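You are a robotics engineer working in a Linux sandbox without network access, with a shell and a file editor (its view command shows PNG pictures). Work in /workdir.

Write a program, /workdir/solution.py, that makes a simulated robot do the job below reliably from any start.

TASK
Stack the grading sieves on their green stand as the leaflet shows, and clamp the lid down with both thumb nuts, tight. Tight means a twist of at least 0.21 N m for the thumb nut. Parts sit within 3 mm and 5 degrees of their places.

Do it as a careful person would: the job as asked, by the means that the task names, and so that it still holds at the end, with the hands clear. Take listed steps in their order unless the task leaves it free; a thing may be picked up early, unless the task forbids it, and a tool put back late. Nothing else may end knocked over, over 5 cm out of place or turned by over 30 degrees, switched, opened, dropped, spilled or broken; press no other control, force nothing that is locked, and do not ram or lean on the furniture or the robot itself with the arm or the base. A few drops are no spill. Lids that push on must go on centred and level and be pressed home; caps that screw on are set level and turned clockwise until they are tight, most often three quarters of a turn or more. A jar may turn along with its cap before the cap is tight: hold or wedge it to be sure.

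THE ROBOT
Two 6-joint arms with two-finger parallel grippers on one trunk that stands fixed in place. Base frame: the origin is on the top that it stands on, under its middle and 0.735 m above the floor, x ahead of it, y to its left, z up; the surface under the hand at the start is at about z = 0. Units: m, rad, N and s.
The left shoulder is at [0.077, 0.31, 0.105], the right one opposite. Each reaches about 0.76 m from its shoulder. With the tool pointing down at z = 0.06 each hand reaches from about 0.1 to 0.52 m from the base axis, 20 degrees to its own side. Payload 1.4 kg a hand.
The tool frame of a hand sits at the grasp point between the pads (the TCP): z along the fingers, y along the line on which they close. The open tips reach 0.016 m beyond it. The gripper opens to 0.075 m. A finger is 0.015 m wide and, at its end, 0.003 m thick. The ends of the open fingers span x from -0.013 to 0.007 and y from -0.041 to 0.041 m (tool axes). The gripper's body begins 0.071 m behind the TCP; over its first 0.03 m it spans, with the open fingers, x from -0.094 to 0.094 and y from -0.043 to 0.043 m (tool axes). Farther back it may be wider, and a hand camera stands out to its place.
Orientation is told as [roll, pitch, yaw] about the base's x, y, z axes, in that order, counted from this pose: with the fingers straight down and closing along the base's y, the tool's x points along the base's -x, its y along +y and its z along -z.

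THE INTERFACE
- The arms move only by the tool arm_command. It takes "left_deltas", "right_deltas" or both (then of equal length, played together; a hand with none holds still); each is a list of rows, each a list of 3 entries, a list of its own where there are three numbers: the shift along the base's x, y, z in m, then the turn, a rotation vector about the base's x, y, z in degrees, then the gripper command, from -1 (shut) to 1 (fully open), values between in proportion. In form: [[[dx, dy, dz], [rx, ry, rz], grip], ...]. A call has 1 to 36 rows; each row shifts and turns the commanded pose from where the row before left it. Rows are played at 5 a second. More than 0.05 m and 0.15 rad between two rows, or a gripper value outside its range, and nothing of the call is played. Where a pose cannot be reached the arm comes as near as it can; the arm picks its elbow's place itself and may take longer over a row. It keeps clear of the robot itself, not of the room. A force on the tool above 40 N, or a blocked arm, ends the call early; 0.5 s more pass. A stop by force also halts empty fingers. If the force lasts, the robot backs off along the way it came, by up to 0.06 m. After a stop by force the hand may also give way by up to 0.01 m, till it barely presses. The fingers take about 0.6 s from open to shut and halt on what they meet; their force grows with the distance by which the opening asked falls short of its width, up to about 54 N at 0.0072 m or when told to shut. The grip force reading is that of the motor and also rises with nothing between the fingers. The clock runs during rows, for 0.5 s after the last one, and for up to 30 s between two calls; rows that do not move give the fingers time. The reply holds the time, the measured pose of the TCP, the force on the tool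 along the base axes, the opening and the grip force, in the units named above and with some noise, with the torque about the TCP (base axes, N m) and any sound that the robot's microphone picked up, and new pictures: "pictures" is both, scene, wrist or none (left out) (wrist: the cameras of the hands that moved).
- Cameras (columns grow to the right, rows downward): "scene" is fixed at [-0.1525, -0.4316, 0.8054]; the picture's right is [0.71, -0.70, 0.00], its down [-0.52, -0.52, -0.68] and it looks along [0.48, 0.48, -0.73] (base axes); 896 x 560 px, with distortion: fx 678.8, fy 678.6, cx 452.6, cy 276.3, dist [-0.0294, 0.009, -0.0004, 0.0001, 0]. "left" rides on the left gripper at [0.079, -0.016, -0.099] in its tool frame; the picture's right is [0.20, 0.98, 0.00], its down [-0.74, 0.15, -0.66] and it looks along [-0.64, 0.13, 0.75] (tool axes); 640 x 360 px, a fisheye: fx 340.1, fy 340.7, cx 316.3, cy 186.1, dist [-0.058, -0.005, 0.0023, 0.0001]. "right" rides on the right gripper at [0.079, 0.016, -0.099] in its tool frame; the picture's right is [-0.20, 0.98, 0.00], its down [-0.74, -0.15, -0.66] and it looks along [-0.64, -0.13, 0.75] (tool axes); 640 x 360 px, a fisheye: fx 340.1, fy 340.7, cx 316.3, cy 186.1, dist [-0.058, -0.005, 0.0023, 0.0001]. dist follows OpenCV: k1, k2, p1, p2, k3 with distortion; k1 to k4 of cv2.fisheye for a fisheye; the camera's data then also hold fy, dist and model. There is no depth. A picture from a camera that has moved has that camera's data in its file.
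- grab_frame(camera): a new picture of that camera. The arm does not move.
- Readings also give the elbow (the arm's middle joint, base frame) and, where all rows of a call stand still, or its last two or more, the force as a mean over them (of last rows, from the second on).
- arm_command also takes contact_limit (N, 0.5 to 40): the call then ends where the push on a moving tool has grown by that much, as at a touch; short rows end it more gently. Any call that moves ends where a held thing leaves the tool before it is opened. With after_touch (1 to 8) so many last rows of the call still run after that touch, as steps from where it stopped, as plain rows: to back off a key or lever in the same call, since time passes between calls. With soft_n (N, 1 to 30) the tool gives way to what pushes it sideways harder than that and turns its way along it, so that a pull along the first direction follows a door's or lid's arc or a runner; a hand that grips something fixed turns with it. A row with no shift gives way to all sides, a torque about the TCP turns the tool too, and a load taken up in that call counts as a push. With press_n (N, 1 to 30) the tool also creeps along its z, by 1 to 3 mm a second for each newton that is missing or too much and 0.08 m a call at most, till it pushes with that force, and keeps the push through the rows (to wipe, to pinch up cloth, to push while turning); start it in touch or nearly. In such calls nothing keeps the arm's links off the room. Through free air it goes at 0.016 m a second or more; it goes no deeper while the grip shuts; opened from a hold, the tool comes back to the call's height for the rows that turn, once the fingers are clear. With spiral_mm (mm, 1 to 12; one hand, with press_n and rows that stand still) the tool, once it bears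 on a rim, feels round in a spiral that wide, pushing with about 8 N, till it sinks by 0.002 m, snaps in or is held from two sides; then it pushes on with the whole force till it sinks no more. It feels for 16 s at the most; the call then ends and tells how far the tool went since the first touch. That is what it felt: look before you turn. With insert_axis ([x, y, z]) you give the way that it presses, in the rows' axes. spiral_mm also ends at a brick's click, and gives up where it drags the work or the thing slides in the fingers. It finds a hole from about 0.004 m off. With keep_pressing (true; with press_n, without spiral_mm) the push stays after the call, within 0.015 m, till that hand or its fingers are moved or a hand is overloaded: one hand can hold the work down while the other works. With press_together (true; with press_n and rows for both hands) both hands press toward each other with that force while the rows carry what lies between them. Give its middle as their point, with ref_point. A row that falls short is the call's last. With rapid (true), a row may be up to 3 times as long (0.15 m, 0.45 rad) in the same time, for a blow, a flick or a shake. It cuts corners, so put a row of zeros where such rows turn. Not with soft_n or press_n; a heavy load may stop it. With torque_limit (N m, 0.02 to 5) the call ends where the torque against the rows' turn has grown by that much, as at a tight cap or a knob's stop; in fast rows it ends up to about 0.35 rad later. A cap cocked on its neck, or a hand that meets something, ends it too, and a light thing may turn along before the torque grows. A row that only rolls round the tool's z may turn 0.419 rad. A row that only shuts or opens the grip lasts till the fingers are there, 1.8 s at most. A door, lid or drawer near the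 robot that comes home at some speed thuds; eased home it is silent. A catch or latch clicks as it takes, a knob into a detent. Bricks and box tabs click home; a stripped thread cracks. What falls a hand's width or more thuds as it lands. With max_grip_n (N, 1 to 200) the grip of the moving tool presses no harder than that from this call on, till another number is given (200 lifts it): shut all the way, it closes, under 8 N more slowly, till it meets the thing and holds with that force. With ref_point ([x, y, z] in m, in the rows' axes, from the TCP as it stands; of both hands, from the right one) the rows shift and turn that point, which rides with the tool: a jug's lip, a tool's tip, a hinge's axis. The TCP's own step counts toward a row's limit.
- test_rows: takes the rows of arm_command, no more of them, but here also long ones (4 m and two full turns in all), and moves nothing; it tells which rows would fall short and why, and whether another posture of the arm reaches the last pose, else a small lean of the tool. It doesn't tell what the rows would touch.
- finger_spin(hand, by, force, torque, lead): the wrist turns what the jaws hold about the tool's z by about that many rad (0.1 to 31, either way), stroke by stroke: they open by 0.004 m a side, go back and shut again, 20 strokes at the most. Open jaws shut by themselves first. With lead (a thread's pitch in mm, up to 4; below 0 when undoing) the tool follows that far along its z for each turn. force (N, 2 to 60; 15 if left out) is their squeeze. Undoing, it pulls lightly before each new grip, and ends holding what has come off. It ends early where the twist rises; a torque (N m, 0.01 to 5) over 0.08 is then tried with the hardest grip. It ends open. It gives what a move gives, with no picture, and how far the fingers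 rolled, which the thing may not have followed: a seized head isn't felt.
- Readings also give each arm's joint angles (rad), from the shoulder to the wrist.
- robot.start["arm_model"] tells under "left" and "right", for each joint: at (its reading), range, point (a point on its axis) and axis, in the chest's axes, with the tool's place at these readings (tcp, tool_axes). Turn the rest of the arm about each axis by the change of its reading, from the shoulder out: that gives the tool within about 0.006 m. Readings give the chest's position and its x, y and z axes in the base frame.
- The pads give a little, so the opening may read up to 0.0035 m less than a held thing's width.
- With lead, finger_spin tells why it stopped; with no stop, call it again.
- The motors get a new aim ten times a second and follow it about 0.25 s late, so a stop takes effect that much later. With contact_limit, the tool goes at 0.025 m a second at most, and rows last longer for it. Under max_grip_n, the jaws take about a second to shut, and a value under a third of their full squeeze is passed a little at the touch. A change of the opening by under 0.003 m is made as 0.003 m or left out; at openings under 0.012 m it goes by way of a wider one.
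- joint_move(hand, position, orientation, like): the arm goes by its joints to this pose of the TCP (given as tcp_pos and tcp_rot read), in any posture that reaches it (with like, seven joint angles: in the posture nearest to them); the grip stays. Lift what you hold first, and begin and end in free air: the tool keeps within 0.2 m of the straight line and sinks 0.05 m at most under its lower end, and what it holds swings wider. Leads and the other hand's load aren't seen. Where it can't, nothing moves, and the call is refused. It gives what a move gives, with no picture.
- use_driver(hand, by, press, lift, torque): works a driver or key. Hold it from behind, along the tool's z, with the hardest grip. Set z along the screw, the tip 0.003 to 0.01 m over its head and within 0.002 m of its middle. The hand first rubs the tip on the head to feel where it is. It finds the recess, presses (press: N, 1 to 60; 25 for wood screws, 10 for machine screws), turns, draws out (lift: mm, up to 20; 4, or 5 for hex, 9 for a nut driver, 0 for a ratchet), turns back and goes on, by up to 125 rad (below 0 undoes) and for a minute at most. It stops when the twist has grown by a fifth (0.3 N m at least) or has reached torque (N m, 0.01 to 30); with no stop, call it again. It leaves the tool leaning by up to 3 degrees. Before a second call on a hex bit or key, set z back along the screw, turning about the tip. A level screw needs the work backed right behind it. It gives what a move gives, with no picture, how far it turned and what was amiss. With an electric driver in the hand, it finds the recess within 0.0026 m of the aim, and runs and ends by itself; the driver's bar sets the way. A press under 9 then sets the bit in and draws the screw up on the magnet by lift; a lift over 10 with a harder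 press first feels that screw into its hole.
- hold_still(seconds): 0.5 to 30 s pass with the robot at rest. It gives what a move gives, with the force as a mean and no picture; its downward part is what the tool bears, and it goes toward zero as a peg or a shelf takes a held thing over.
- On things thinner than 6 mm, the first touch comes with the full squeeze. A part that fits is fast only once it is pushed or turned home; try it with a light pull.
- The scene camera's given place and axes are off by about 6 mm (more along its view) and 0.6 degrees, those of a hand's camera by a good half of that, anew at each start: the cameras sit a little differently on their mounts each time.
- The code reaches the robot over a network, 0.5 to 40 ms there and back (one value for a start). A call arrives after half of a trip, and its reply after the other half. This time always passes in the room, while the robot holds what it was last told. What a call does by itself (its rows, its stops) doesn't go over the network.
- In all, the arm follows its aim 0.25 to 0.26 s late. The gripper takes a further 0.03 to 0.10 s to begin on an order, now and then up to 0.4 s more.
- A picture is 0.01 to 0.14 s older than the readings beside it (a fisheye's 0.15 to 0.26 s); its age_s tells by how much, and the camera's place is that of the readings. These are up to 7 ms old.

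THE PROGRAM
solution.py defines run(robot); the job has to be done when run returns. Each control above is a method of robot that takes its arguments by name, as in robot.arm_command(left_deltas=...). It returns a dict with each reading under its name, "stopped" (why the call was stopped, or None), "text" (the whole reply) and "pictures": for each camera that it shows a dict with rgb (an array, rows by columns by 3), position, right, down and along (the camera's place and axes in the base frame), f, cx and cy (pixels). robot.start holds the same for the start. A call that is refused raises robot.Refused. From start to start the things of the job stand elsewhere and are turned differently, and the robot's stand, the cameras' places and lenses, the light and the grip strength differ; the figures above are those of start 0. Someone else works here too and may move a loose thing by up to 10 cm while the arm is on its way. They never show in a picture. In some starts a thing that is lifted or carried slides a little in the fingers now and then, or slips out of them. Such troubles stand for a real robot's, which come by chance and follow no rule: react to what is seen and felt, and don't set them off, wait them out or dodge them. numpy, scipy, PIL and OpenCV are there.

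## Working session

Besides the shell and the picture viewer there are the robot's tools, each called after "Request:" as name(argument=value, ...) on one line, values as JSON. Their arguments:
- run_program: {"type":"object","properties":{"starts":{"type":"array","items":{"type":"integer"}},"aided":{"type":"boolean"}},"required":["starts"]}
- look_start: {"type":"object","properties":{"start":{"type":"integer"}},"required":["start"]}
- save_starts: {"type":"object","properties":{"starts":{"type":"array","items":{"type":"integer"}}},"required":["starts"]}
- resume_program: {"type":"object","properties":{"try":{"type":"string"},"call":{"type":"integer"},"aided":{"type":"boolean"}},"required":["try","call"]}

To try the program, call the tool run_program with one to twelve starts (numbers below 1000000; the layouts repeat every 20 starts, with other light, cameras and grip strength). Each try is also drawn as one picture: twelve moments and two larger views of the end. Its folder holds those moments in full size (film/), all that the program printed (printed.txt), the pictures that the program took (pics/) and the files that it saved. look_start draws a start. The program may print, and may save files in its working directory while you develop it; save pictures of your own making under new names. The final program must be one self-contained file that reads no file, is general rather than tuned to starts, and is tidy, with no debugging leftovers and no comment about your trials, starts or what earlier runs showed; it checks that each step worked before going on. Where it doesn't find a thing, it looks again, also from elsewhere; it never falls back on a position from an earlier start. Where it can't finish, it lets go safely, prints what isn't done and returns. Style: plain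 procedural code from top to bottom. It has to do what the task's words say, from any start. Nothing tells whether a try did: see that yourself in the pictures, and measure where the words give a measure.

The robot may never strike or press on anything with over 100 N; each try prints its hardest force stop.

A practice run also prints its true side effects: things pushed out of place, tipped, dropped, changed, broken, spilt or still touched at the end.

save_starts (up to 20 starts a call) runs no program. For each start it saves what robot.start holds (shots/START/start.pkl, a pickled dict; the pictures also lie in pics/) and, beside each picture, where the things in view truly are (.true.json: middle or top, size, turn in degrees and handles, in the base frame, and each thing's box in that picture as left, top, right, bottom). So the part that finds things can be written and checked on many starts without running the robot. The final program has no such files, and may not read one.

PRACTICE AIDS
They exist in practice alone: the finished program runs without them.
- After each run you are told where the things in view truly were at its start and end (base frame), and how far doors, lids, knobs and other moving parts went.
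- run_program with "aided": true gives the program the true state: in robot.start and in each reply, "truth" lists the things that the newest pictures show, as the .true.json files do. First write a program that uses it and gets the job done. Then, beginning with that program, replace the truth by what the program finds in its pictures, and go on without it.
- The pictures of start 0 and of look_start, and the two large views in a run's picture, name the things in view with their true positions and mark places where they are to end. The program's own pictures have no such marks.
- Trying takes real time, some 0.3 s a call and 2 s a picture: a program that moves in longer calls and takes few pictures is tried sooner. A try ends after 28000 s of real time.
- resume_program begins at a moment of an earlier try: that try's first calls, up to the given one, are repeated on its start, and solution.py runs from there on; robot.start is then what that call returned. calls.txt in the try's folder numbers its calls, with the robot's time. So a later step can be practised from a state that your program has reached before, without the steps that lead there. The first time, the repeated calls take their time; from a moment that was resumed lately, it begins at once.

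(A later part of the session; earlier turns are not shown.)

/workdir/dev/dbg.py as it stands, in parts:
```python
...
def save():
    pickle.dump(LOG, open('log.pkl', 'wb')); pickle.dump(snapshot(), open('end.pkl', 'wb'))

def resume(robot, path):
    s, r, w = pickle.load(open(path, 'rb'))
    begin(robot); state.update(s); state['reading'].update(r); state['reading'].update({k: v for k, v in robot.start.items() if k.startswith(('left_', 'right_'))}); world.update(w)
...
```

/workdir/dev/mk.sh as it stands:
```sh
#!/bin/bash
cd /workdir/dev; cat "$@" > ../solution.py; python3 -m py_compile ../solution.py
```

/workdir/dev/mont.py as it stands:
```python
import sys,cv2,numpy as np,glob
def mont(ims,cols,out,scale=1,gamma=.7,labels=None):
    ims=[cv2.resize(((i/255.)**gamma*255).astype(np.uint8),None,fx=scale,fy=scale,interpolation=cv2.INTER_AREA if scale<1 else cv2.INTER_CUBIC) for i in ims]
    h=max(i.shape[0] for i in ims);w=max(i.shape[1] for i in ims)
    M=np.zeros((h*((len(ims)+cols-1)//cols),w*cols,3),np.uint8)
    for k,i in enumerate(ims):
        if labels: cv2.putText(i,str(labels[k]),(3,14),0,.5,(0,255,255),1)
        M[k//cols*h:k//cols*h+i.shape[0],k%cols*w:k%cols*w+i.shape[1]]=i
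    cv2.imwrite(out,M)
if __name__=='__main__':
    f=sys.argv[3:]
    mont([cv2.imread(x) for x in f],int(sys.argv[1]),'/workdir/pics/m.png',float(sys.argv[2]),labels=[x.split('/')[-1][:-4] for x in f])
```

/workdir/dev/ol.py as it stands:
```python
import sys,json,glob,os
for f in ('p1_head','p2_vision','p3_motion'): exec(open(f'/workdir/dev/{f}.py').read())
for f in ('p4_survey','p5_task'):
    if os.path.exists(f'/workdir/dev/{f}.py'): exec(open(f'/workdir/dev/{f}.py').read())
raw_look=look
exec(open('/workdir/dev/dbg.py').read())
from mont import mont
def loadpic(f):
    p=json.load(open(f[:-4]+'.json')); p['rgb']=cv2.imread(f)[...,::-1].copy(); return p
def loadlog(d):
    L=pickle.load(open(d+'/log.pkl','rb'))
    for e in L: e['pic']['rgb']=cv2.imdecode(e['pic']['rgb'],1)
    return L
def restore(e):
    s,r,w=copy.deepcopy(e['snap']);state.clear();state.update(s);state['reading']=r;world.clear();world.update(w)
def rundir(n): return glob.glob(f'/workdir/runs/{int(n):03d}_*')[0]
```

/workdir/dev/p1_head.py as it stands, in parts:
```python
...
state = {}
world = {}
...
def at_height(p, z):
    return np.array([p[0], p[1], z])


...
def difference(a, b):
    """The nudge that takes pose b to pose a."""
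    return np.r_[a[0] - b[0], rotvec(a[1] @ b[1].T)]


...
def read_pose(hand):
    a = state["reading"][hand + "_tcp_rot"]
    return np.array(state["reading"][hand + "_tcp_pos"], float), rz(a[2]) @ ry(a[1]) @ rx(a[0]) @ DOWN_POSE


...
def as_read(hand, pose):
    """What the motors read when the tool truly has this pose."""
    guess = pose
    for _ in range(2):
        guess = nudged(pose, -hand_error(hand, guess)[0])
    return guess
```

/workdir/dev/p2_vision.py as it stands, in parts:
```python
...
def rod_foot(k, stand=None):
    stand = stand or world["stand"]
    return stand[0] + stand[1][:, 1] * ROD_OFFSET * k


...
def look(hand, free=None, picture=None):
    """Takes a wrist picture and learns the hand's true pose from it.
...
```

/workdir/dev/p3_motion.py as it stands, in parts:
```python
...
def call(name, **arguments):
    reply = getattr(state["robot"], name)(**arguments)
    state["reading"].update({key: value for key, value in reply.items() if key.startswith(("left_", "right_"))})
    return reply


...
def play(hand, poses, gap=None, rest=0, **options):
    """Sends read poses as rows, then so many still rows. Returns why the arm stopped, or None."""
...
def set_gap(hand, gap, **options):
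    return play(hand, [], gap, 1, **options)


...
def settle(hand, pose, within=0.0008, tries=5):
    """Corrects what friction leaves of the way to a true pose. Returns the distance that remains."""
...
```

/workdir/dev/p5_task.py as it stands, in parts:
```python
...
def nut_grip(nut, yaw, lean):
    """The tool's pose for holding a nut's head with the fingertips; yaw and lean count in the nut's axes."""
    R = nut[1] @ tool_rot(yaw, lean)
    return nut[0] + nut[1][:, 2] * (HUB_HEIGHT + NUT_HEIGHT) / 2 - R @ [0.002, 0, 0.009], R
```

Request:
resume_program(try="009_start0", call=273, aided=true)

```text
start 0: the program ran to its end; ended at 323 s after 50 calls; force stops 0; side effects: none; picture: runs/013_start0/film.png
truly, at the start (base frame, m): catch pan middle [0.281, -0.074, 0.03], turned -90.0 degrees; fine sieve middle [0.303, 0.426, 0.03], turned 32.0 degrees; medium sieve middle [0.337, -0.286, 0.03], turned 20.0 degrees; coarse sieve middle [0.281, 0.266, 0.03], turned -90.0 degrees; clamp lid middle [0.441, -0.109, 0.03], turned -78.0 degrees; thumb nut middle [0.488, 0.386, 0.018], turned 18.0 degrees; thumb nut middle [0.389, 0.248, 0.018], turned -149.0 degrees; sieve work board middle [0.351, 0.096, 0.005], turned -90.0 degrees; sieve stand middle [0.391, 0.096, 0.101], turned -90.0 degrees; sieve leaflet middle [0.626, 0.029, 0.133], turned -89.0 degrees
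truly, at the end (base frame, m): catch pan middle [0.392, 0.096, 0.048], turned -103.0 degrees; fine sieve middle [0.393, 0.096, 0.082], turned -58.0 degrees; medium sieve middle [0.393, 0.096, 0.116], turned 42.0 degrees; coarse sieve middle [0.392, 0.096, 0.15], turned -151.0 degrees; clamp lid middle [0.392, 0.095, 0.183], turned -90.0 degrees; thumb nut middle [0.488, 0.386, 0.018], turned 18.0 degrees; thumb nut middle [0.391, 0.166, 0.196], turned 128.0 degrees; sieve stand middle [0.391, 0.096, 0.101], turned -90.0 degrees; sieve work board middle [0.351, 0.096, 0.005], turned -90.0 degrees; sieve leaflet middle [0.626, 0.029, 0.133], turned -89.0 degrees
, 0.196] -139.0 0 [0.187, 0.205] lag [ 1.1 -0.2  2.6] [-0.2  0.4 -0.1] [1.0, -1.3, 3.2] [0.07, 0.14, 0.0] 0.0285
[-0.9  0.  -6.5] 0.9 [0.391, 0.166, 0.196] -139.0 0 [0.187, 0.205] lag [ 1.  -0.1  5.4] [-0.3 -0.  -0.2] [0.9, -1.7, 3.5] [0.19, 0.22, 0.01] 0.0285
[-0.7  0.1 -6.7] 1.4 [0.391, 0.166, 0.196] -140.0 0 [0.187, 0.205] lag [ 1.  -0.   8.2] [-0.4 -0.5 -0.2] [-0.2, -0.4, 5.0] [0.14, 0.24, -0.01] 0.0285
   look1 c207 l ok d [ 0.2 -0.1  0.3] [0. 0. 0.] sd [0.3 0.1 0.1] board:50/0.96 rods:29/0.62 coarse:4/0.50 lid:157/0.75 nut1:41/0.90 | nut1 [390.4 166.1 186.9] tilt 1.2
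      inhand [0.0094 0.0002 0.0187]
[ 0.1  0.8 -6.4] 1.0 [0.391, 0.166, 0.196] -149.0 0 [0.187, 0.205] lag [0.8 0.9 8.9] [ 0.1 -1.1  0.6] [0.2, -0.2, 4.3] [-0.08, 0.07, 0.04] 0.0285
[ 0.9  0.7 -7. ] 1.4 [0.391, 0.166, 0.196] -160.0 0 [0.187, 0.205] lag [0.9 1.3 8.9] [ 0.2 -1.2  0.3] [-3.8, -0.5, 2.1] [0.22, 0.03, 0.08] 0.0285
[ 0.7  0.3 -7.1] 1.7 [0.391, 0.166, 0.196] -170.0 0 [0.187, 0.205] lag [0.2 1.7 9.2] [ 0.6 -1.1  0.1] [-3.5, -0.6, 3.8] [0.27, -0.15, 0.1] 0.0285
[ 0.5 -0.5 -7.4] 2.1 [0.391, 0.166, 0.196] 179.0 0 [0.187, 0.205] lag [-0.1  2.   8.9] [ 0.7 -1.3  0. ] [-4.7, 0.0, 2.0] [0.3, -0.24, 0.07] 0.0283
[-0.  -0.9 -7.8] 2.3 [0.391, 0.166, 0.196] 169.0 0 [0.187, 0.205] lag [-0.5  2.7  8.4] [ 1.  -1.5 -0.5] [-6.3, 0.4, -1.0] [0.31, -0.46, 0.07] 0.0285
[-0.7 -1.  -7.9] 2.6 [0.391, 0.166, 0.196] 159.0 0 [0.187, 0.205] lag [-0.8  3.4  8.1] [ 1.4 -1.5 -0.4] [-3.1, -1.0, 2.4] [0.43, -0.32, 0.07] 0.0285
[-1.1 -1.4 -8.5] 2.9 [0.391, 0.166, 0.196] 149.0 0 [0.187, 0.205] lag [-0.9  3.7  7.1] [ 1.6 -1.6 -0.6] [-6.3, -0.2, 0.3] [0.35, -0.67, 0.04] 0.0285
[-1.5 -1.1 -8.7] 3.3 [0.391, 0.166, 0.196] 138.0 0 [0.187, 0.205] lag [-1.1  4.4  6.2] [ 2.  -1.7 -0.9] [-5.1, 1.0, 0.1] [0.24, -0.74, 0.0] 0.0285
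[-1.1 -0.7 -8.8] 3.6 [0.392, 0.166, 0.196] 128.0 0 [0.187, 0.205] lag [-0.5  5.3  5.4] [ 2.1 -1.7 -1. ] [-7.9, 1.1, -2.9] [0.17, -0.93, 0.09] 0.0285
   look2 c217 l ok d [1.  0.3 0.8] [-0.7 -0.4 -0.1] sd [0.2 0.3 0.3] board:55/1.00 plate:13/0.92 rods:34/0.85 pan:7/0.86 fine:33/0.52 medium:60/0.72 coarse:52/0.67 lid:136/0.72 nut1:41/0.88 | nut1 [391.1 165.5 185.7] tilt 1.5
      inhand [0.0094 0.0003 0.0185]
[ 0.1 -5.2 -6.3] 2.2 [0.391, 0.166, 0.196] 128.0 0 [0.187, 0.205] lag [-0.4  1.2  6.8] [ 0.4 -1.2 -0.5] [-0.8, 0.0, 0.2] [0.09, -0.01, -0.02] 0.0395
[ 0.1 -5.2 -6.4] 2.2 [0.391, 0.166, 0.196] 128.0 0 [0.187, 0.205] lag [-0.4  1.2  6.7] [ 0.4 -1.2 -0.5] [-1.8, 0.3, 0.0] [0.1, 0.0, 0.02] 0.0395
```

```bash
cd /workdir/dev; tail -2 ../runs/013_start0/calls.txt; cat > e8.py <<'EOF'

def run(robot):
    resume(robot, '/workdir/runs/013_start0/end.pkl')
    try:
        h = 'left'; name = 'nut1'; k = 1; lean = 33
        state['held'][h] = None
        world['things'][name] = (at_height(rod_foot(k), .187), np.eye(3))
        def grip(yaw): return nut_grip(world['things'][name], yaw, lean)
        def arc(a, b): return [as_read(h, grip(y)) for y in np.linspace(a, b, int(abs(a - b) / 7.5) + 2)[1:]]
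        def tr(tag=''):
            r = state['reading']; d = difference(read_pose(h), state['aim'][h])
            t = [t for t in call('grab_frame', camera='scene')['truth'] if 'nut' in t['name'] and t['centre'][2] > .1][0]
            print(tag, state['ncall'], t['centre'], t['yaw'], t['tilt'], t['foot_top_z'], 'lag', np.round(d[:3] * 1e3, 1), np.round(np.degrees(d[3:]), 1), r[h + '_contact_force'], r[h + '_wrist_torque'], r[h + '_opening'], r[h + '_finger_force'])
        def see():
            f = look(h, {name: [.001, .001, .002, 0, 0, 0]}); world['things'][name] = (at_height(rod_foot(k), f['poses'][name][0][2]), np.eye(3))
        set_gap(h, .045)
        last = -70
        for y in (-65, -37, -9, 20):
            play(h, arc(last, y)); last = y; settle(h, grip(y)); see()
        for i in range(30):
            settle(h, grip(20), .001, 2)
            set_gap(h, 0, max_grip_n=15)
            stop = play(h, arc(20, -65), torque_limit=.2); tr(f'end {i}')
            if stop: print(state['reply']['text']); break
            set_gap(h, .045)
            play(h, arc(-65, 20))
            if i % 3 == 2: see()
    except Exception: traceback.print_exc(file=__import__('sys').stdout)
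    save()
EOF
./mk.sh p1_head.py p2_vision.py p3_motion.py p5_task.py dbg.py e8.py
```

```text
322 323.0 s hold_still
323 323.0 s grab_frame
```

Request:
resume_program(try="013_start0", call=323, aided=true)

```text
start 0: the program ran to its end; ended at 665 s after 232 calls; force stops 0; side effects: sieve nut1 is still touched; picture: runs/014_start0/film.png
truly, at the start (base frame, m): catch pan middle [0.281, -0.074, 0.03], turned -90.0 degrees; fine sieve middle [0.303, 0.426, 0.03], turned 32.0 degrees; medium sieve middle [0.337, -0.286, 0.03], turned 20.0 degrees; coarse sieve middle [0.281, 0.266, 0.03], turned -90.0 degrees; clamp lid middle [0.441, -0.109, 0.03], turned -78.0 degrees; thumb nut middle [0.488, 0.386, 0.018], turned 18.0 degrees; thumb nut middle [0.389, 0.248, 0.018], turned -149.0 degrees; sieve work board middle [0.351, 0.096, 0.005], turned -90.0 degrees; sieve stand middle [0.391, 0.096, 0.101], turned -90.0 degrees; sieve leaflet middle [0.626, 0.029, 0.133], turned -89.0 degrees
truly, at the end (base frame, m): catch pan middle [0.392, 0.096, 0.048], turned -103.0 degrees; fine sieve middle [0.392, 0.096, 0.082], turned -58.0 degrees; medium sieve middle [0.392, 0.096, 0.116], turned 42.0 degrees; coarse sieve middle [0.391, 0.096, 0.15], turned -151.0 degrees; clamp lid middle [0.391, 0.096, 0.186], turned -89.0 degrees; thumb nut middle [0.488, 0.386, 0.018], turned 18.0 degrees; thumb nut middle [0.391, 0.166, 0.188], turned -63.0 degrees; sieve stand middle [0.391, 0.096, 0.101], turned -90.0 degrees; sieve work board middle [0.351, 0.096, 0.005], turned -90.0 degrees; sieve leaflet middle [0.626, 0.029, 0.133], turned -89.0 degrees
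.391, 0.166, 0.191] 126.0 0 [0.182, 0.2] lag [ 0.8  0.7 -1.4] [ 0.1  0.2 -0.1] [-3.6, -0.3, 0.9] [0.06, -0.1, 0.08] 0.0289 14.7
end 17 349 [0.391, 0.166, 0.191] 41.0 0 [0.182, 0.2] lag [ 0.2  0.3 -1.3] [0.5 0.4 0. ] [-4.2, -0.7, -4.1] [0.0, -0.07, 0.05] 0.0289 10.1
   look9 c352 l ok d [-0.1 -0.  -0.1] [-0.  0.  0.] sd [0.2 0.1 0.2] board:51/0.94 rods:29/0.59 coarse:5/0.60 lid:156/0.67 nut1:64/0.95 | nut1 [391.4 167.  180.7] tilt 0.0
end 18 355 [0.391, 0.166, 0.19] -45.0 0 [0.181, 0.199] lag [ 0.5 -0.6 -1.2] [0.3 0.  0. ] [-2.2, -0.9, 0.0] [-0.03, -0.09, 0.07] 0.029 12.1
end 19 361 [0.391, 0.166, 0.19] -131.0 0 [0.181, 0.199] lag [ 0.9 -0.2 -2.2] [0.2 0.2 0.1] [-5.1, -1.3, -4.9] [0.0, -0.19, 0.13] 0.0294 12.0
end 20 367 [0.391, 0.166, 0.19] 145.0 0 [0.181, 0.199] lag [ 0.5  0.2 -2.2] [0.3 0.2 0.1] [-4.3, -1.5, -1.5] [0.08, -0.07, 0.08] 0.0295 11.7
   look10 c370 l ok d [ 0.1  0.1 -0.1] [-0.1 -0.  -0. ] sd [0.2 0.1 0.1] board:51/0.92 rods:30/0.47 coarse:5/0.60 lid:154/0.66 nut1:64/0.95 | nut1 [391.4 167.  179.9] tilt 0.0
end 21 373 [0.391, 0.166, 0.19] 61.0 0 [0.181, 0.199] lag [ 0.7 -0.1 -0.9] [0.3 0.  0.2] [-3.8, -0.3, -3.6] [-0.04, -0.01, 0.09] 0.0293 13.6
end 22 379 [0.391, 0.166, 0.189] -21.0 0 [0.18, 0.198] lag [ 0.6  0.3 -1.8] [0.8 0.3 0.1] [0.6, -0.9, -0.5] [0.13, -0.12, 0.05] 0.0287 15.0
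end 23 385 [0.391, 0.166, 0.189] -108.0 0 [0.18, 0.198] lag [ 0.8 -0.3 -1.7] [ 0.2 -0.1 -0. ] [-3.1, -0.7, -4.7] [0.0, -0.05, 0.09] 0.0289 11.5
   look11 c388 l ok d [ 0.1 -0.1 -0.1] [0. 0. 0.] sd [0.3 0.2 0.2] board:51/0.92 rods:27/0.67 coarse:5/0.60 lid:150/0.62 nut1:63/0.94 | nut1 [391.3 166.8 179. ] tilt 0.0
end 24 392 [0.391, 0.166, 0.189] 167.0 0 [0.18, 0.198] lag [ 0.5  0.3 -1.4] [ 0.3 -0.   0.1] [-5.6, 0.7, -0.5] [-0.02, -0.22, 0.01] 0.0291 12.6
end 25 398 [0.391, 0.166, 0.188] 82.0 0 [0.179, 0.197] lag [ 0.4  1.  -1.5] [0.3 0.2 0.4] [-1.2, -0.8, -4.1] [0.01, -0.02, 0.12] 0.0295 11.8
end 26 404 [0.391, 0.166, 0.188] -1.0 0 [0.179, 0.197] lag [ 0.3  0.7 -1.5] [0.4 0.1 0.5] [1.0, -0.6, 1.7] [0.13, -0.18, 0.09] 0.0294 14.3
   look12 c407 l ok d [-0.6 -1.1 -0. ] [ 0.1 -0.  -0. ] sd [0.3 0.1 0.2] board:51/0.90 rods:31/0.77 coarse:7/0.57 lid:156/0.43 nut1:65/0.89 | nut1 [391.3 166.2 177.8] tilt 0.0
   STOP arm_command stopped in row 11 (left hand): the torque grew by the amount asked; the commanded pose is now the measured one
end 27 410 [0.391, 0.166, 0.188] -63.0 0 [0.179, 0.197] lag [0. 0. 0.] [0. 0. 0.] [0.9, -0.1, 1.6] [0.05, -0.13, -0.02] 0.0287 15.0
taken
```

```bash
cd /workdir; cat runs/014_start0/printed.txt | cut -c1-260
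```

```text
   look0 c223 l ok d [ 1.1  1.7 -0.7] [-0.   0.1  0.4] sd [0.2 0.3 0.2] board:58/0.97 plate:11/1.00 rods:34/0.68 pan:7/0.86 fine:31/0.48 medium:60/0.70 coarse:55/0.47 lid:136/0.82 nut1:66/0.89 | nut1 [392.  164.3 185.2] tilt 0.0
   look1 c226 l ok d [-0.5  0.7  0.3] [-0.1 -0.1  0. ] sd [0.3 0.2 0.2] board:57/0.93 plate:2/1.00 rods:35/0.80 pan:4/0.25 fine:13/0.31 medium:43/0.79 coarse:55/0.73 lid:184/0.77 nut1:65/0.94 | nut1 [392.7 165.  185.4] tilt 0.0
   look2 c232 l ok d [-0.8  0.   0.1] [-0.  -0.2  0.2] sd [0.2 0.1 0.1] board:62/0.95 rods:45/0.76 fine:4/0.00 medium:13/0.54 coarse:33/0.42 lid:192/0.73 nut1:66/0.89 | nut1 [392.8 166.1 185.5] tilt 0.0
   look3 c238 l ok d [-0.4 -0.8 -0.2] [-0.  -0.1 -0.1] sd [0.2 0.1 0.2] board:51/0.94 rods:32/0.47 coarse:5/0.60 lid:159/0.73 nut1:65/0.89 | nut1 [391.4 167.  186.1] tilt 0.0
end 0 242 [0.391, 0.166, 0.196] 43.0 0 [0.187, 0.205] lag [-0.   0.6 -0.5] [0.2 0.  0.5] [-2.5, -1.9, -0.3] [-0.01, -0.12, 0.03] 0.0289 13.0
end 1 248 [0.391, 0.166, 0.195] -44.0 0 [0.186, 0.204] lag [ 0.2  0.6 -2.1] [0.2 0.4 0.1] [-2.7, -0.3, -0.3] [0.07, -0.05, 0.06] 0.0291 11.7
end 2 254 [0.391, 0.166, 0.195] -130.0 0 [0.186, 0.204] lag [ 0.5 -0.7 -1.6] [ 0.3  0.3 -0.1] [-4.5, 0.2, -6.1] [0.0, -0.11, 0.08] 0.0293 14.8
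   look4 c257 l ok d [-0.1  0.6  0.6] [-0.   0.1  0. ] sd [0.2 0.1 0.2] board:51/0.92 rods:27/0.63 coarse:4/0.75 lid:154/0.71 nut1:65/0.89 | nut1 [391.5 166.9 185.1] tilt 0.0
end 3 261 [0.391, 0.166, 0.195] 146.0 0 [0.186, 0.204] lag [ 0.4  0.2 -1.8] [0.4 0.3 0.3] [-1.6, -0.1, 0.4] [-0.01, -0.03, 0.06] 0.0295 11.4
end 4 267 [0.391, 0.166, 0.195] 63.0 0 [0.186, 0.204] lag [ 0.4  0.3 -1.7] [0.4 0.3 0.3] [-2.7, -1.8, -3.7] [0.03, -0.08, 0.08] 0.0293 13.5
end 5 273 [0.391, 0.166, 0.194] -21.0 0 [0.185, 0.203] lag [ 0.3  0.1 -2. ] [ 0.4  0.3 -0.1] [0.5, -1.4, 0.1] [0.09, -0.14, 0.07] 0.0287 14.2
   look5 c277 l ok d [ 0.   0.2 -0. ] [ 0. -0.  0.] sd [0.2 0.1 0.2] board:51/0.92 rods:30/0.57 coarse:4/0.50 lid:155/0.72 nut1:65/0.92 | nut1 [391.4 167.1 184.3] tilt 0.0
end 6 281 [0.391, 0.166, 0.194] -107.0 0 [0.185, 0.203] lag [ 0.6  0.5 -1.8] [0.6 0.4 0.4] [-5.8, -0.8, -0.4] [0.09, -0.04, 0.07] 0.0289 11.8
end 7 287 [0.391, 0.166, 0.194] 167.0 0 [0.185, 0.203] lag [ 0.7  0.1 -1.6] [0.3 0.2 0.2] [1.8, -0.9, 0.2] [0.08, -0.05, 0.1] 0.0293 11.9
end 8 293 [0.391, 0.166, 0.193] 82.0 0 [0.184, 0.202] lag [ 0.1  1.1 -1.3] [0.5 0.3 0.1] [-4.2, 0.4, -0.2] [0.02, -0.11, 0.11] 0.0294 12.7
   look6 c297 l ok d [ 0.  -0.  -0.1] [ 0. -0. -0.] sd [0.2 0.1 0.1] board:51/0.94 rods:30/0.60 coarse:4/0.75 lid:155/0.66 nut1:65/0.92 | nut1 [391.5 167.  183.3] tilt 0.0
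end 9 301 [0.391, 0.166, 0.193] -3.0 0 [0.184, 0.202] lag [ 0.2  0.5 -1.8] [ 0.5  0.4 -0.1] [-5.1, -0.5, 0.8] [-0.01, -0.15, 0.08] 0.0295 11.2
end 10 306 [0.391, 0.166, 0.193] -87.0 0 [0.184, 0.202] lag [ 0.7  0.2 -1.1] [ 0.1 -0.  -0.1] [-0.8, -0.5, -0.2] [0.06, -0.02, 0.07] 0.0293 14.0
end 11 312 [0.391, 0.166, 0.193] -170.0 0 [0.184, 0.202] lag [-0.1  1.  -1.9] [0.4 0.3 0.3] [1.0, -0.8, -0.4] [0.04, -0.08, 0.06] 0.0289 9.3
   look7 c315 l ok d [-0.1 -0.1 -0. ] [0. 0. 0.] sd [0.3 0.1 0.2] board:51/0.90 rods:29/0.55 coarse:4/0.75 lid:154/0.64 nut1:66/0.92 | nut1 [391.6 167.1 182.5] tilt 0.0
end 12 319 [0.391, 0.166, 0.192] 104.0 0 [0.183, 0.201] lag [ 0.4  0.7 -2.2] [0.5 0.4 0.1] [-2.4, -1.1, -3.0] [-0.01, -0.13, 0.02] 0.029 12.1
end 13 325 [0.391, 0.166, 0.192] 18.0 0 [0.183, 0.201] lag [ 0.6  0.  -1.3] [0.2 0.2 0.1] [-3.1, -0.7, -0.2] [0.01, -0.17, 0.08] 0.0293 12.7
end 14 330 [0.391, 0.166, 0.192] -66.0 0 [0.183, 0.201] lag [ 0.9  0.1 -1. ] [ 0.1  0.1 -0.1] [0.4, -0.8, 0.3] [0.03, -0.05, 0.09] 0.0295 12.0
   look8 c333 l ok d [ 0.2  0.1 -0. ] [-0.  0.  0.] sd [0.2 0.1 0.1] board:51/0.92 rods:28/0.61 coarse:5/0.60 lid:155/0.74 nut1:65/0.95 | nut1 [391.4 167.  181.6] tilt 0.0
end 15 337 [0.391, 0.166, 0.191] -150.0 0 [0.182, 0.2] lag [ 0.7  0.6 -2.1] [0.4 0.4 0.1] [-0.1, 0.2, 0.3] [0.01, -0.07, 0.04] 0.0293 14.6
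end 16 343 [0.391, 0.166, 0.191] 126.0 0 [0.182, 0.2] lag [ 0.8  0.7 -1.4] [ 0.1  0.2 -0.1] [-3.6, -0.3, 0.9] [0.06, -0.1, 0.08] 0.0289 14.7
end 17 349 [0.391, 0.166, 0.191] 41.0 0 [0.182, 0.2] lag [ 0.2  0.3 -1.3] [0.5 0.4 0. ] [-4.2, -0.7, -4.1] [0.0, -0.07, 0.05] 0.0289 10.1
   look9 c352 l ok d [-0.1 -0.  -0.1] [-0.  0.  0.] sd [0.2 0.1 0.2] board:51/0.94 rods:29/0.59 coarse:5/0.60 lid:156/0.67 nut1:64/0.95 | nut1 [391.4 167.  180.7] tilt 0.0
end 18 355 [0.391, 0.166, 0.19] -45.0 0 [0.181, 0.199] lag [ 0.5 -0.6 -1.2] [0.3 0.  0. ] [-2.2, -0.9, 0.0] [-0.03, -0.09, 0.07] 0.029 12.1
end 19 361 [0.391, 0.166, 0.19] -131.0 0 [0.181, 0.199] lag [ 0.9 -0.2 -2.2] [0.2 0.2 0.1] [-5.1, -1.3, -4.9] [0.0, -0.19, 0.13] 0.0294 12.0
end 20 367 [0.391, 0.166, 0.19] 145.0 0 [0.181, 0.199] lag [ 0.5  0.2 -2.2] [0.3 0.2 0.1] [-4.3, -1.5, -1.5] [0.08, -0.07, 0.08] 0.0295 11.7
   look10 c370 l ok d [ 0.1  0.1 -0.1] [-0.1 -0.  -0. ] sd [0.2 0.1 0.1] board:51/0.92 rods:30/0.47 coarse:5/0.60 lid:154/0.66 nut1:64/0.95 | nut1 [391.4 167.  179.9] tilt 0.0
end 21 373 [0.391, 0.166, 0.19] 61.0 0 [0.181, 0.199] lag [ 0.7 -0.1 -0.9] [0.3 0.  0.2] [-3.8, -0.3, -3.6] [-0.04, -0.01, 0.09] 0.0293 13.6
end 22 379 [0.391, 0.166, 0.189] -21.0 0 [0.18, 0.198] lag [ 0.6  0.3 -1.8] [0.8 0.3 0.1] [0.6, -0.9, -0.5] [0.13, -0.12, 0.05] 0.0287 15.0
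end 23 385 [0.391, 0.166, 0.189] -108.0 0 [0.18, 0.198] lag [ 0.8 -0.3 -1.7] [ 0.2 -0.1 -0. ] [-3.1, -0.7, -4.7] [0.0, -0.05, 0.09] 0.0289 11.5
   look11 c388 l ok d [ 0.1 -0.1 -0.1] [0. 0. 0.] sd [0.3 0.2 0.2] board:51/0.92 rods:27/0.67 coarse:5/0.60 lid:150/0.62 nut1:63/0.94 | nut1 [391.3 166.8 179. ] tilt 0.0
end 24 392 [0.391, 0.166, 0.189] 167.0 0 [0.18, 0.198] lag [ 0.5  0.3 -1.4] [ 0.3 -0.   0.1] [-5.6, 0.7, -0.5] [-0.02, -0.22, 0.01] 0.0291 12.6
end 25 398 [0.391, 0.166, 0.188] 82.0 0 [0.179, 0.197] lag [ 0.4  1.  -1.5] [0.3 0.2 0.4] [-1.2, -0.8, -4.1] [0.01, -0.02, 0.12] 0.0295 11.8
end 26 404 [0.391, 0.166, 0.188] -1.0 0 [0.179, 0.197] lag [ 0.3  0.7 -1.5] [0.4 0.1 0.5] [1.0, -0.6, 1.7] [0.13, -0.18, 0.09] 0.0294 14.3
   look12 c407 l ok d [-0.6 -1.1 -0. ] [ 0.1 -0.  -0. ] sd [0.3 0.1 0.2] board:51/0.90 rods:31/0.77 coarse:7/0.57 lid:156/0.43 nut1:65/0.89 | nut1 [391.3 166.2 177.8] tilt 0.0
   STOP arm_command stopped in row 11 (left hand): the torque grew by the amount asked; the commanded pose is now the measured one
end 27 410 [0.391, 0.166, 0.188] -63.0 0 [0.179, 0.197] lag [0. 0. 0.] [0. 0. 0.] [0.9, -0.1, 1.6] [0.05, -0.13, -0.02] 0.0287 15.0
taken
```

```bash
cd /workdir; ls runs/014_start0/pics | tail -3; tail -5 runs/014_start0/calls.txt; python3 - <<'EOF'
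import sys; sys.path.insert(0,'dev')
from ol import *
L=loadlog(rundir(14))
for e in L[-4:]:
    print([(t['name'],t['centre'],t['tilt'],t['foot_top_z']) for t in e['truth'] if 'lid' in t['name'] or 'nut' in t['name']])
ims=[L[i]['pic']['rgb'][:200,:,::-1] for i in (0,11,12)]
mont(ims,1,'/workdir/pics/m.png',2.2)
EOF
```

```text
593_left.png
597_scene.json
597_scene.png
551 657.4 s grab_frame
552 659.0 s arm_command
553 660.7 s arm_command
554 665.3 s arm_command
555 665.3 s grab_frame
[('clamp lid', [0.392, 0.095, 0.183], 0, [0.163, 0.204]), ('thumb nut', [0.488, 0.386, 0.018], 0, [0.009, 0.027]), ('thumb nut', [0.391, 0.166, 0.191], 0, [0.182, 0.2])]
[('clamp lid', [0.392, 0.095, 0.183], 0, [0.163, 0.204]), ('thumb nut', [0.488, 0.386, 0.018], 0, [0.009, 0.027]), ('thumb nut', [0.391, 0.166, 0.19], 0, [0.181, 0.199])]
[('clamp lid', [0.392, 0.095, 0.183], 0, [0.163, 0.204]), ('thumb nut', [0.488, 0.386, 0.018], 0, [0.009, 0.027]), ('thumb nut', [0.391, 0.166, 0.189], 0, [0.18, 0.198])]
[('clamp lid', [0.391, 0.096, 0.186], 4, [0.161, 0.212]), ('thumb nut', [0.488, 0.386, 0.018], 0, [0.009, 0.027]), ('thumb nut', [0.391, 0.166, 0.188], 0, [0.179, 0.197])]
```

View /workdir/pics/m.png

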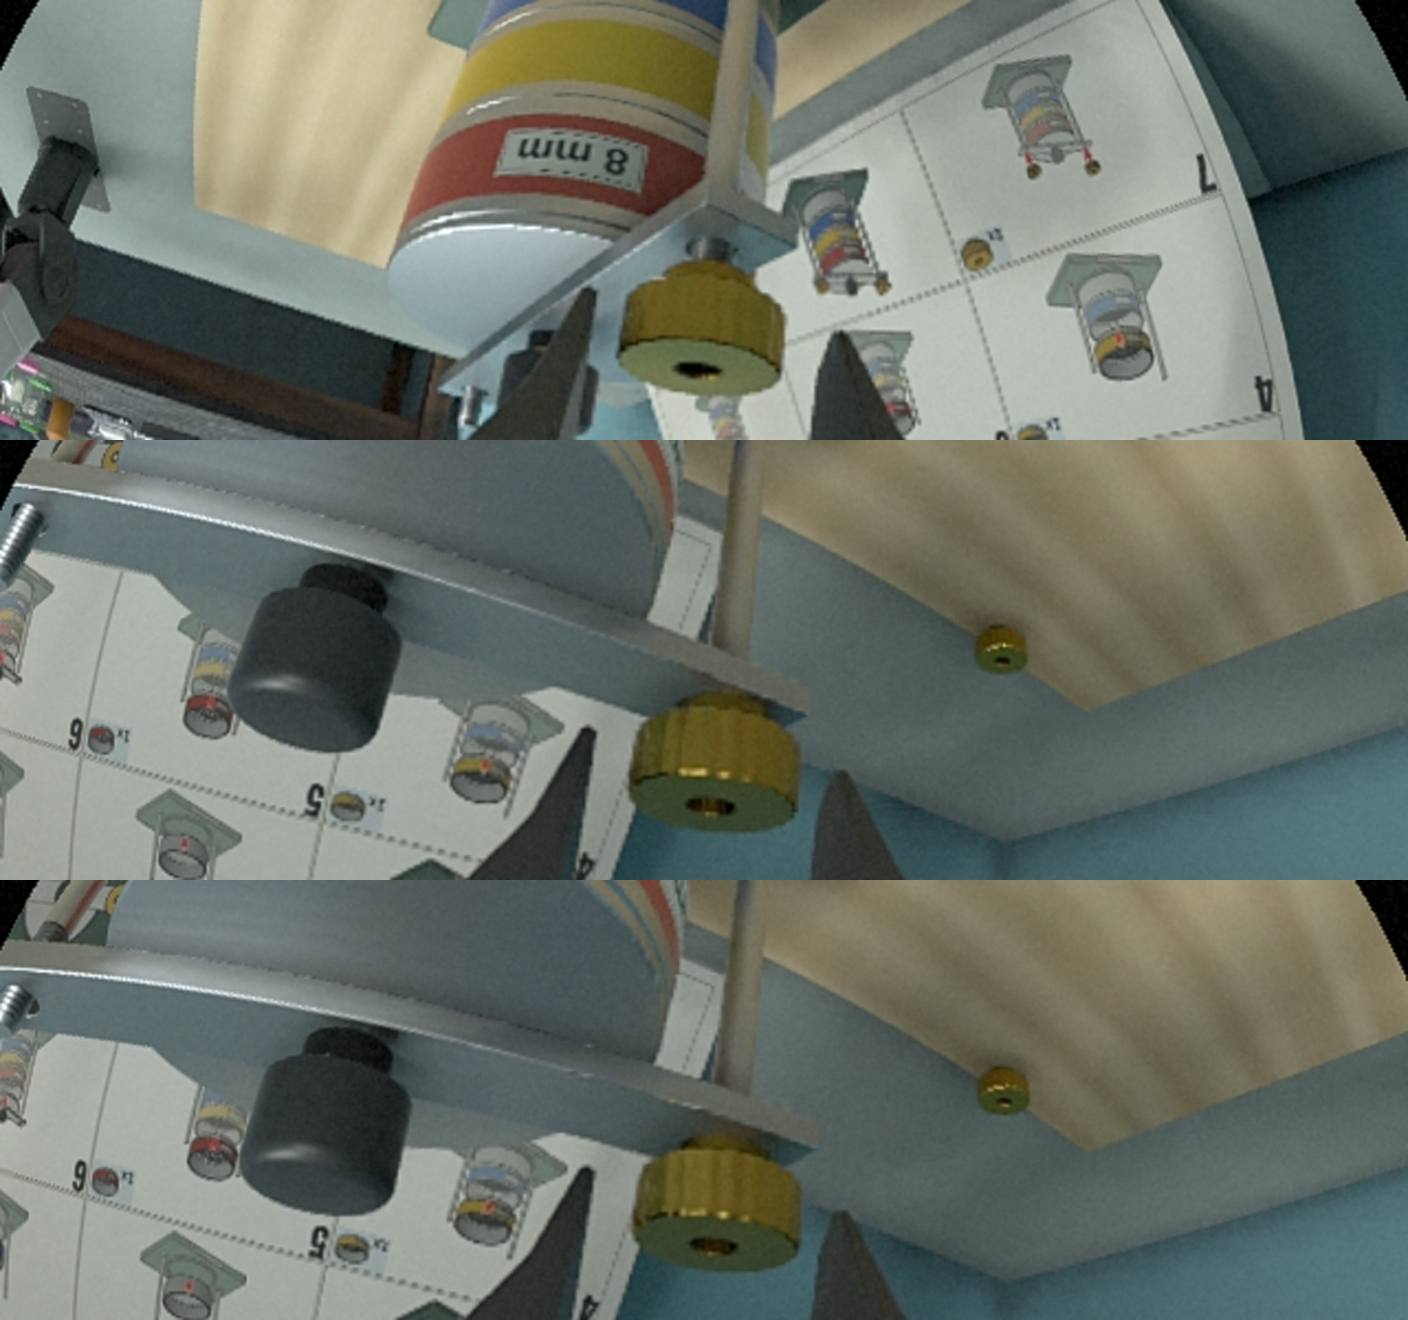

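View /workdir/runs/014_start0/film.png

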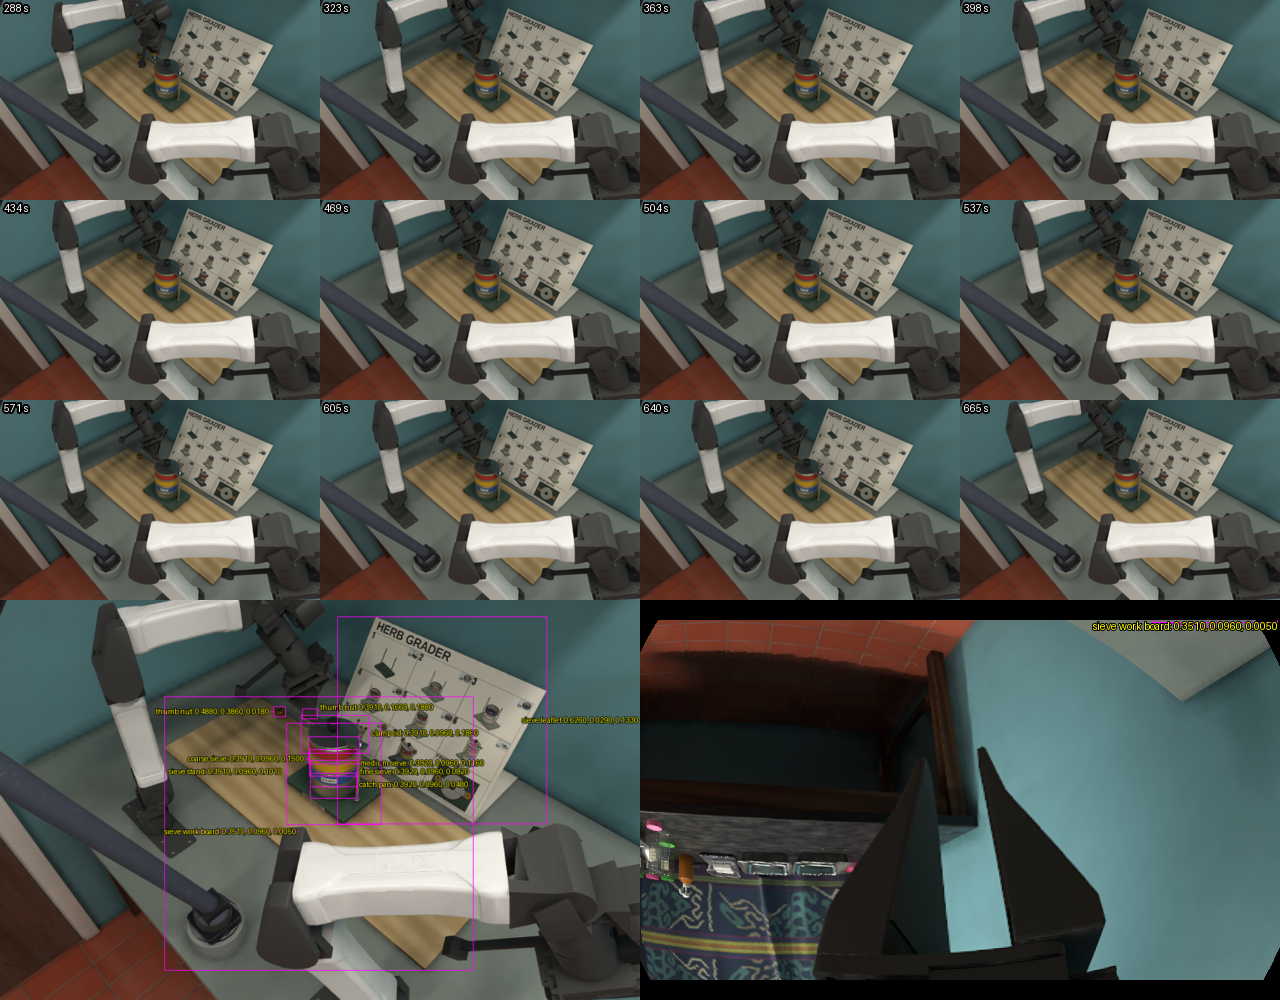

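```bash
cd /workdir/dev; cat > e9.py <<'EOF'

def run(robot):
    resume(robot, '/workdir/runs/014_start0/end.pkl')
    try:
        h = 'left'; name = 'nut1'; k = 1; lean = 33
        world['things'][name] = (at_height(rod_foot(k), .1805), np.eye(3))
        def grip(yaw): return nut_grip(world['things'][name], yaw, lean)
        def arc(a, b): return [as_read(h, grip(y)) for y in np.linspace(a, b, int(abs(a - b) / 7.5) + 2)[1:]]
        def tr(tag=''):
            r = state['reading']; d = difference(read_pose(h), state['aim'][h])
            T = call('grab_frame', camera='scene')['truth']
            t = [t for t in T if 'nut' in t['name'] and t['centre'][2] > .1][0]
            l = [t for t in T if 'lid' in t['name']][0]; s = [t for t in T if 'stand' in t['name']][0]
            print(tag, t['yaw'], t['foot_top_z'], 'lid', l['tilt'], 'stand', s['yaw'], s['centre'], 'lag', np.round(d[:3] * 1e3, 1), np.round(np.degrees(d[3:]), 1), r[h + '_contact_force'], r[h + '_wrist_torque'], r[h + '_opening'], r[h + '_finger_force'])
        set_gap(h, .045); tr()
        play(h, arc(-55, 15)); settle(h, grip(15)); tr()
        set_gap(h, 0, max_grip_n=200); tr()
        for y in range(12, -66, -3):
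            play(h, arc(y + 3, y), rest=2); tr(y)
    except Exception: traceback.print_exc(file=__import__('sys').stdout)
    save()
EOF
./mk.sh p1_head.py p2_vision.py p3_motion.py p5_task.py dbg.py e9.py
```

```text
(no output)
```

Request:
resume_program(try="014_start0", call=555, aided=true)

```text
start 0: the program ran to its end; ended at 701 s after 60 calls; force stops 0; side effects: sieve nut1 is still touched; picture: runs/015_start0/film.png
truly, at the start (base frame, m): catch pan middle [0.281, -0.074, 0.03], turned -90.0 degrees; fine sieve middle [0.303, 0.426, 0.03], turned 32.0 degrees; medium sieve middle [0.337, -0.286, 0.03], turned 20.0 degrees; coarse sieve middle [0.281, 0.266, 0.03], turned -90.0 degrees; clamp lid middle [0.441, -0.109, 0.03], turned -78.0 degrees; thumb nut middle [0.488, 0.386, 0.018], turned 18.0 degrees; thumb nut middle [0.389, 0.248, 0.018], turned -149.0 degrees; sieve work board middle [0.351, 0.096, 0.005], turned -90.0 degrees; sieve stand middle [0.391, 0.096, 0.101], turned -90.0 degrees; sieve leaflet middle [0.626, 0.029, 0.133], turned -89.0 degrees
truly, at the end (base frame, m): catch pan middle [0.391, 0.095, 0.048], turned -104.0 degrees; fine sieve middle [0.392, 0.095, 0.082], turned -59.0 degrees; medium sieve middle [0.391, 0.095, 0.116], turned 41.0 degrees; coarse sieve middle [0.391, 0.095, 0.151], turned -152.0 degrees; clamp lid middle [0.39, 0.096, 0.184], turned -90.0 degrees; thumb nut middle [0.488, 0.386, 0.018], turned 18.0 degrees; thumb nut middle [0.391, 0.166, 0.188], turned -132.0 degrees; sieve stand middle [0.391, 0.096, 0.101], turned -90.0 degrees; sieve work board middle [0.351, 0.096, 0.005], turned -90.0 degrees; sieve leaflet middle [0.626, 0.029, 0.133], turned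 -89.0 degrees
0.1  2.2] [0.5, -1.0, 0.9] [-0.06, 0.02, 0.22] 0.0281 54.5
-18 -90.0 [0.179, 0.197] lid 2 stand -90.0 [0.391, 0.096, 0.101] lag [ 0.9 -0.4  0. ] [-0.4  0.   2.3] [0.7, -0.6, 1.3] [-0.08, 0.06, 0.2] 0.0281 53.8
-21 -93.0 [0.179, 0.197] lid 2 stand -90.0 [0.391, 0.096, 0.101] lag [ 0.7 -0.3 -0.1] [-0.3  0.1  2.3] [-0.2, -1.6, -0.5] [-0.12, 0.0, 0.17] 0.0281 54.4
-24 -96.0 [0.179, 0.197] lid 2 stand -90.0 [0.391, 0.096, 0.101] lag [ 0.8 -0.6 -0.3] [-0.3  0.1  2.6] [-0.5, 0.2, 0.3] [-0.12, -0.06, 0.25] 0.0281 53.6
-27 -99.0 [0.179, 0.197] lid 2 stand -90.0 [0.391, 0.096, 0.101] lag [ 0.7 -0.5 -0.2] [-0.3  0.   2.3] [0.4, -1.3, 0.1] [0.01, 0.07, 0.24] 0.0281 54.3
-30 -102.0 [0.179, 0.197] lid 2 stand -90.0 [0.391, 0.096, 0.101] lag [ 1.1 -0.5 -0.4] [-0.3  0.   2.5] [-0.7, -0.9, -1.3] [-0.11, 0.0, 0.25] 0.0281 53.8
-33 -105.0 [0.179, 0.197] lid 2 stand -90.0 [0.391, 0.096, 0.101] lag [ 1.1 -0.6 -0.5] [-0.3  0.2  2.5] [-0.7, -0.7, -0.1] [-0.02, 0.02, 0.28] 0.0281 54.4
-36 -107.0 [0.179, 0.197] lid 2 stand -90.0 [0.391, 0.096, 0.101] lag [ 1.1 -0.6 -0.4] [-0.4  0.   2.6] [-0.6, -1.3, 0.2] [-0.05, 0.02, 0.3] 0.0281 53.5
-39 -110.0 [0.179, 0.197] lid 2 stand -90.0 [0.391, 0.096, 0.101] lag [ 1.1 -0.5 -0.5] [-0.4  0.1  2.6] [-1.3, -1.5, -0.5] [0.02, 0.0, 0.31] 0.0282 54.3
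-42 -113.0 [0.179, 0.197] lid 2 stand -90.0 [0.391, 0.096, 0.101] lag [ 0.9 -0.7 -0.4] [-0.3  0.3  2.7] [1.4, -1.0, 2.5] [0.02, 0.09, 0.3] 0.0282 53.3
-45 -116.0 [0.179, 0.197] lid 2 stand -90.0 [0.391, 0.096, 0.101] lag [ 1.3 -0.4 -0.7] [-0.4  0.1  2.7] [-1.1, -1.5, 0.3] [-0.06, -0.01, 0.34] 0.0282 54.2
-48 -118.0 [0.179, 0.197] lid 2 stand -90.0 [0.391, 0.096, 0.101] lag [ 1.3 -0.4 -0.9] [-0.3  0.4  2.6] [-1.3, -1.7, 0.4] [0.03, -0.2, 0.43] 0.0282 54.2
-51 -121.0 [0.179, 0.197] lid 2 stand -90.0 [0.391, 0.096, 0.101] lag [ 1.3 -0.4 -1. ] [-0.3  0.4  2.7] [-1.5, -1.9, -0.8] [0.09, -0.04, 0.39] 0.0282 54.2
-54 -124.0 [0.179, 0.197] lid 2 stand -90.0 [0.391, 0.096, 0.101] lag [ 1.1 -0.5 -0.8] [-0.1  0.3  2.9] [-1.1, -1.8, -0.4] [0.0, 0.0, 0.42] 0.0282 53.8
-57 -127.0 [0.179, 0.197] lid 2 stand -90.0 [0.391, 0.096, 0.101] lag [ 1.1 -0.6 -0.8] [0.1 0.5 2.9] [-0.8, -1.5, 0.8] [0.08, 0.02, 0.41] 0.0282 53.8
-60 -129.0 [0.179, 0.197] lid 2 stand -90.0 [0.391, 0.096, 0.101] lag [ 1.3 -0.8 -0.8] [0.  0.5 2.9] [-1.0, -1.9, -1.0] [0.15, -0.02, 0.43] 0.0283 54.1
-63 -132.0 [0.179, 0.197] lid 2 stand -90.0 [0.391, 0.096, 0.101] lag [ 1.1 -1.  -0.9] [0.1 0.6 2.9] [-2.2, -1.7, 0.0] [0.1, -0.04, 0.37] 0.0283 53.9
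```

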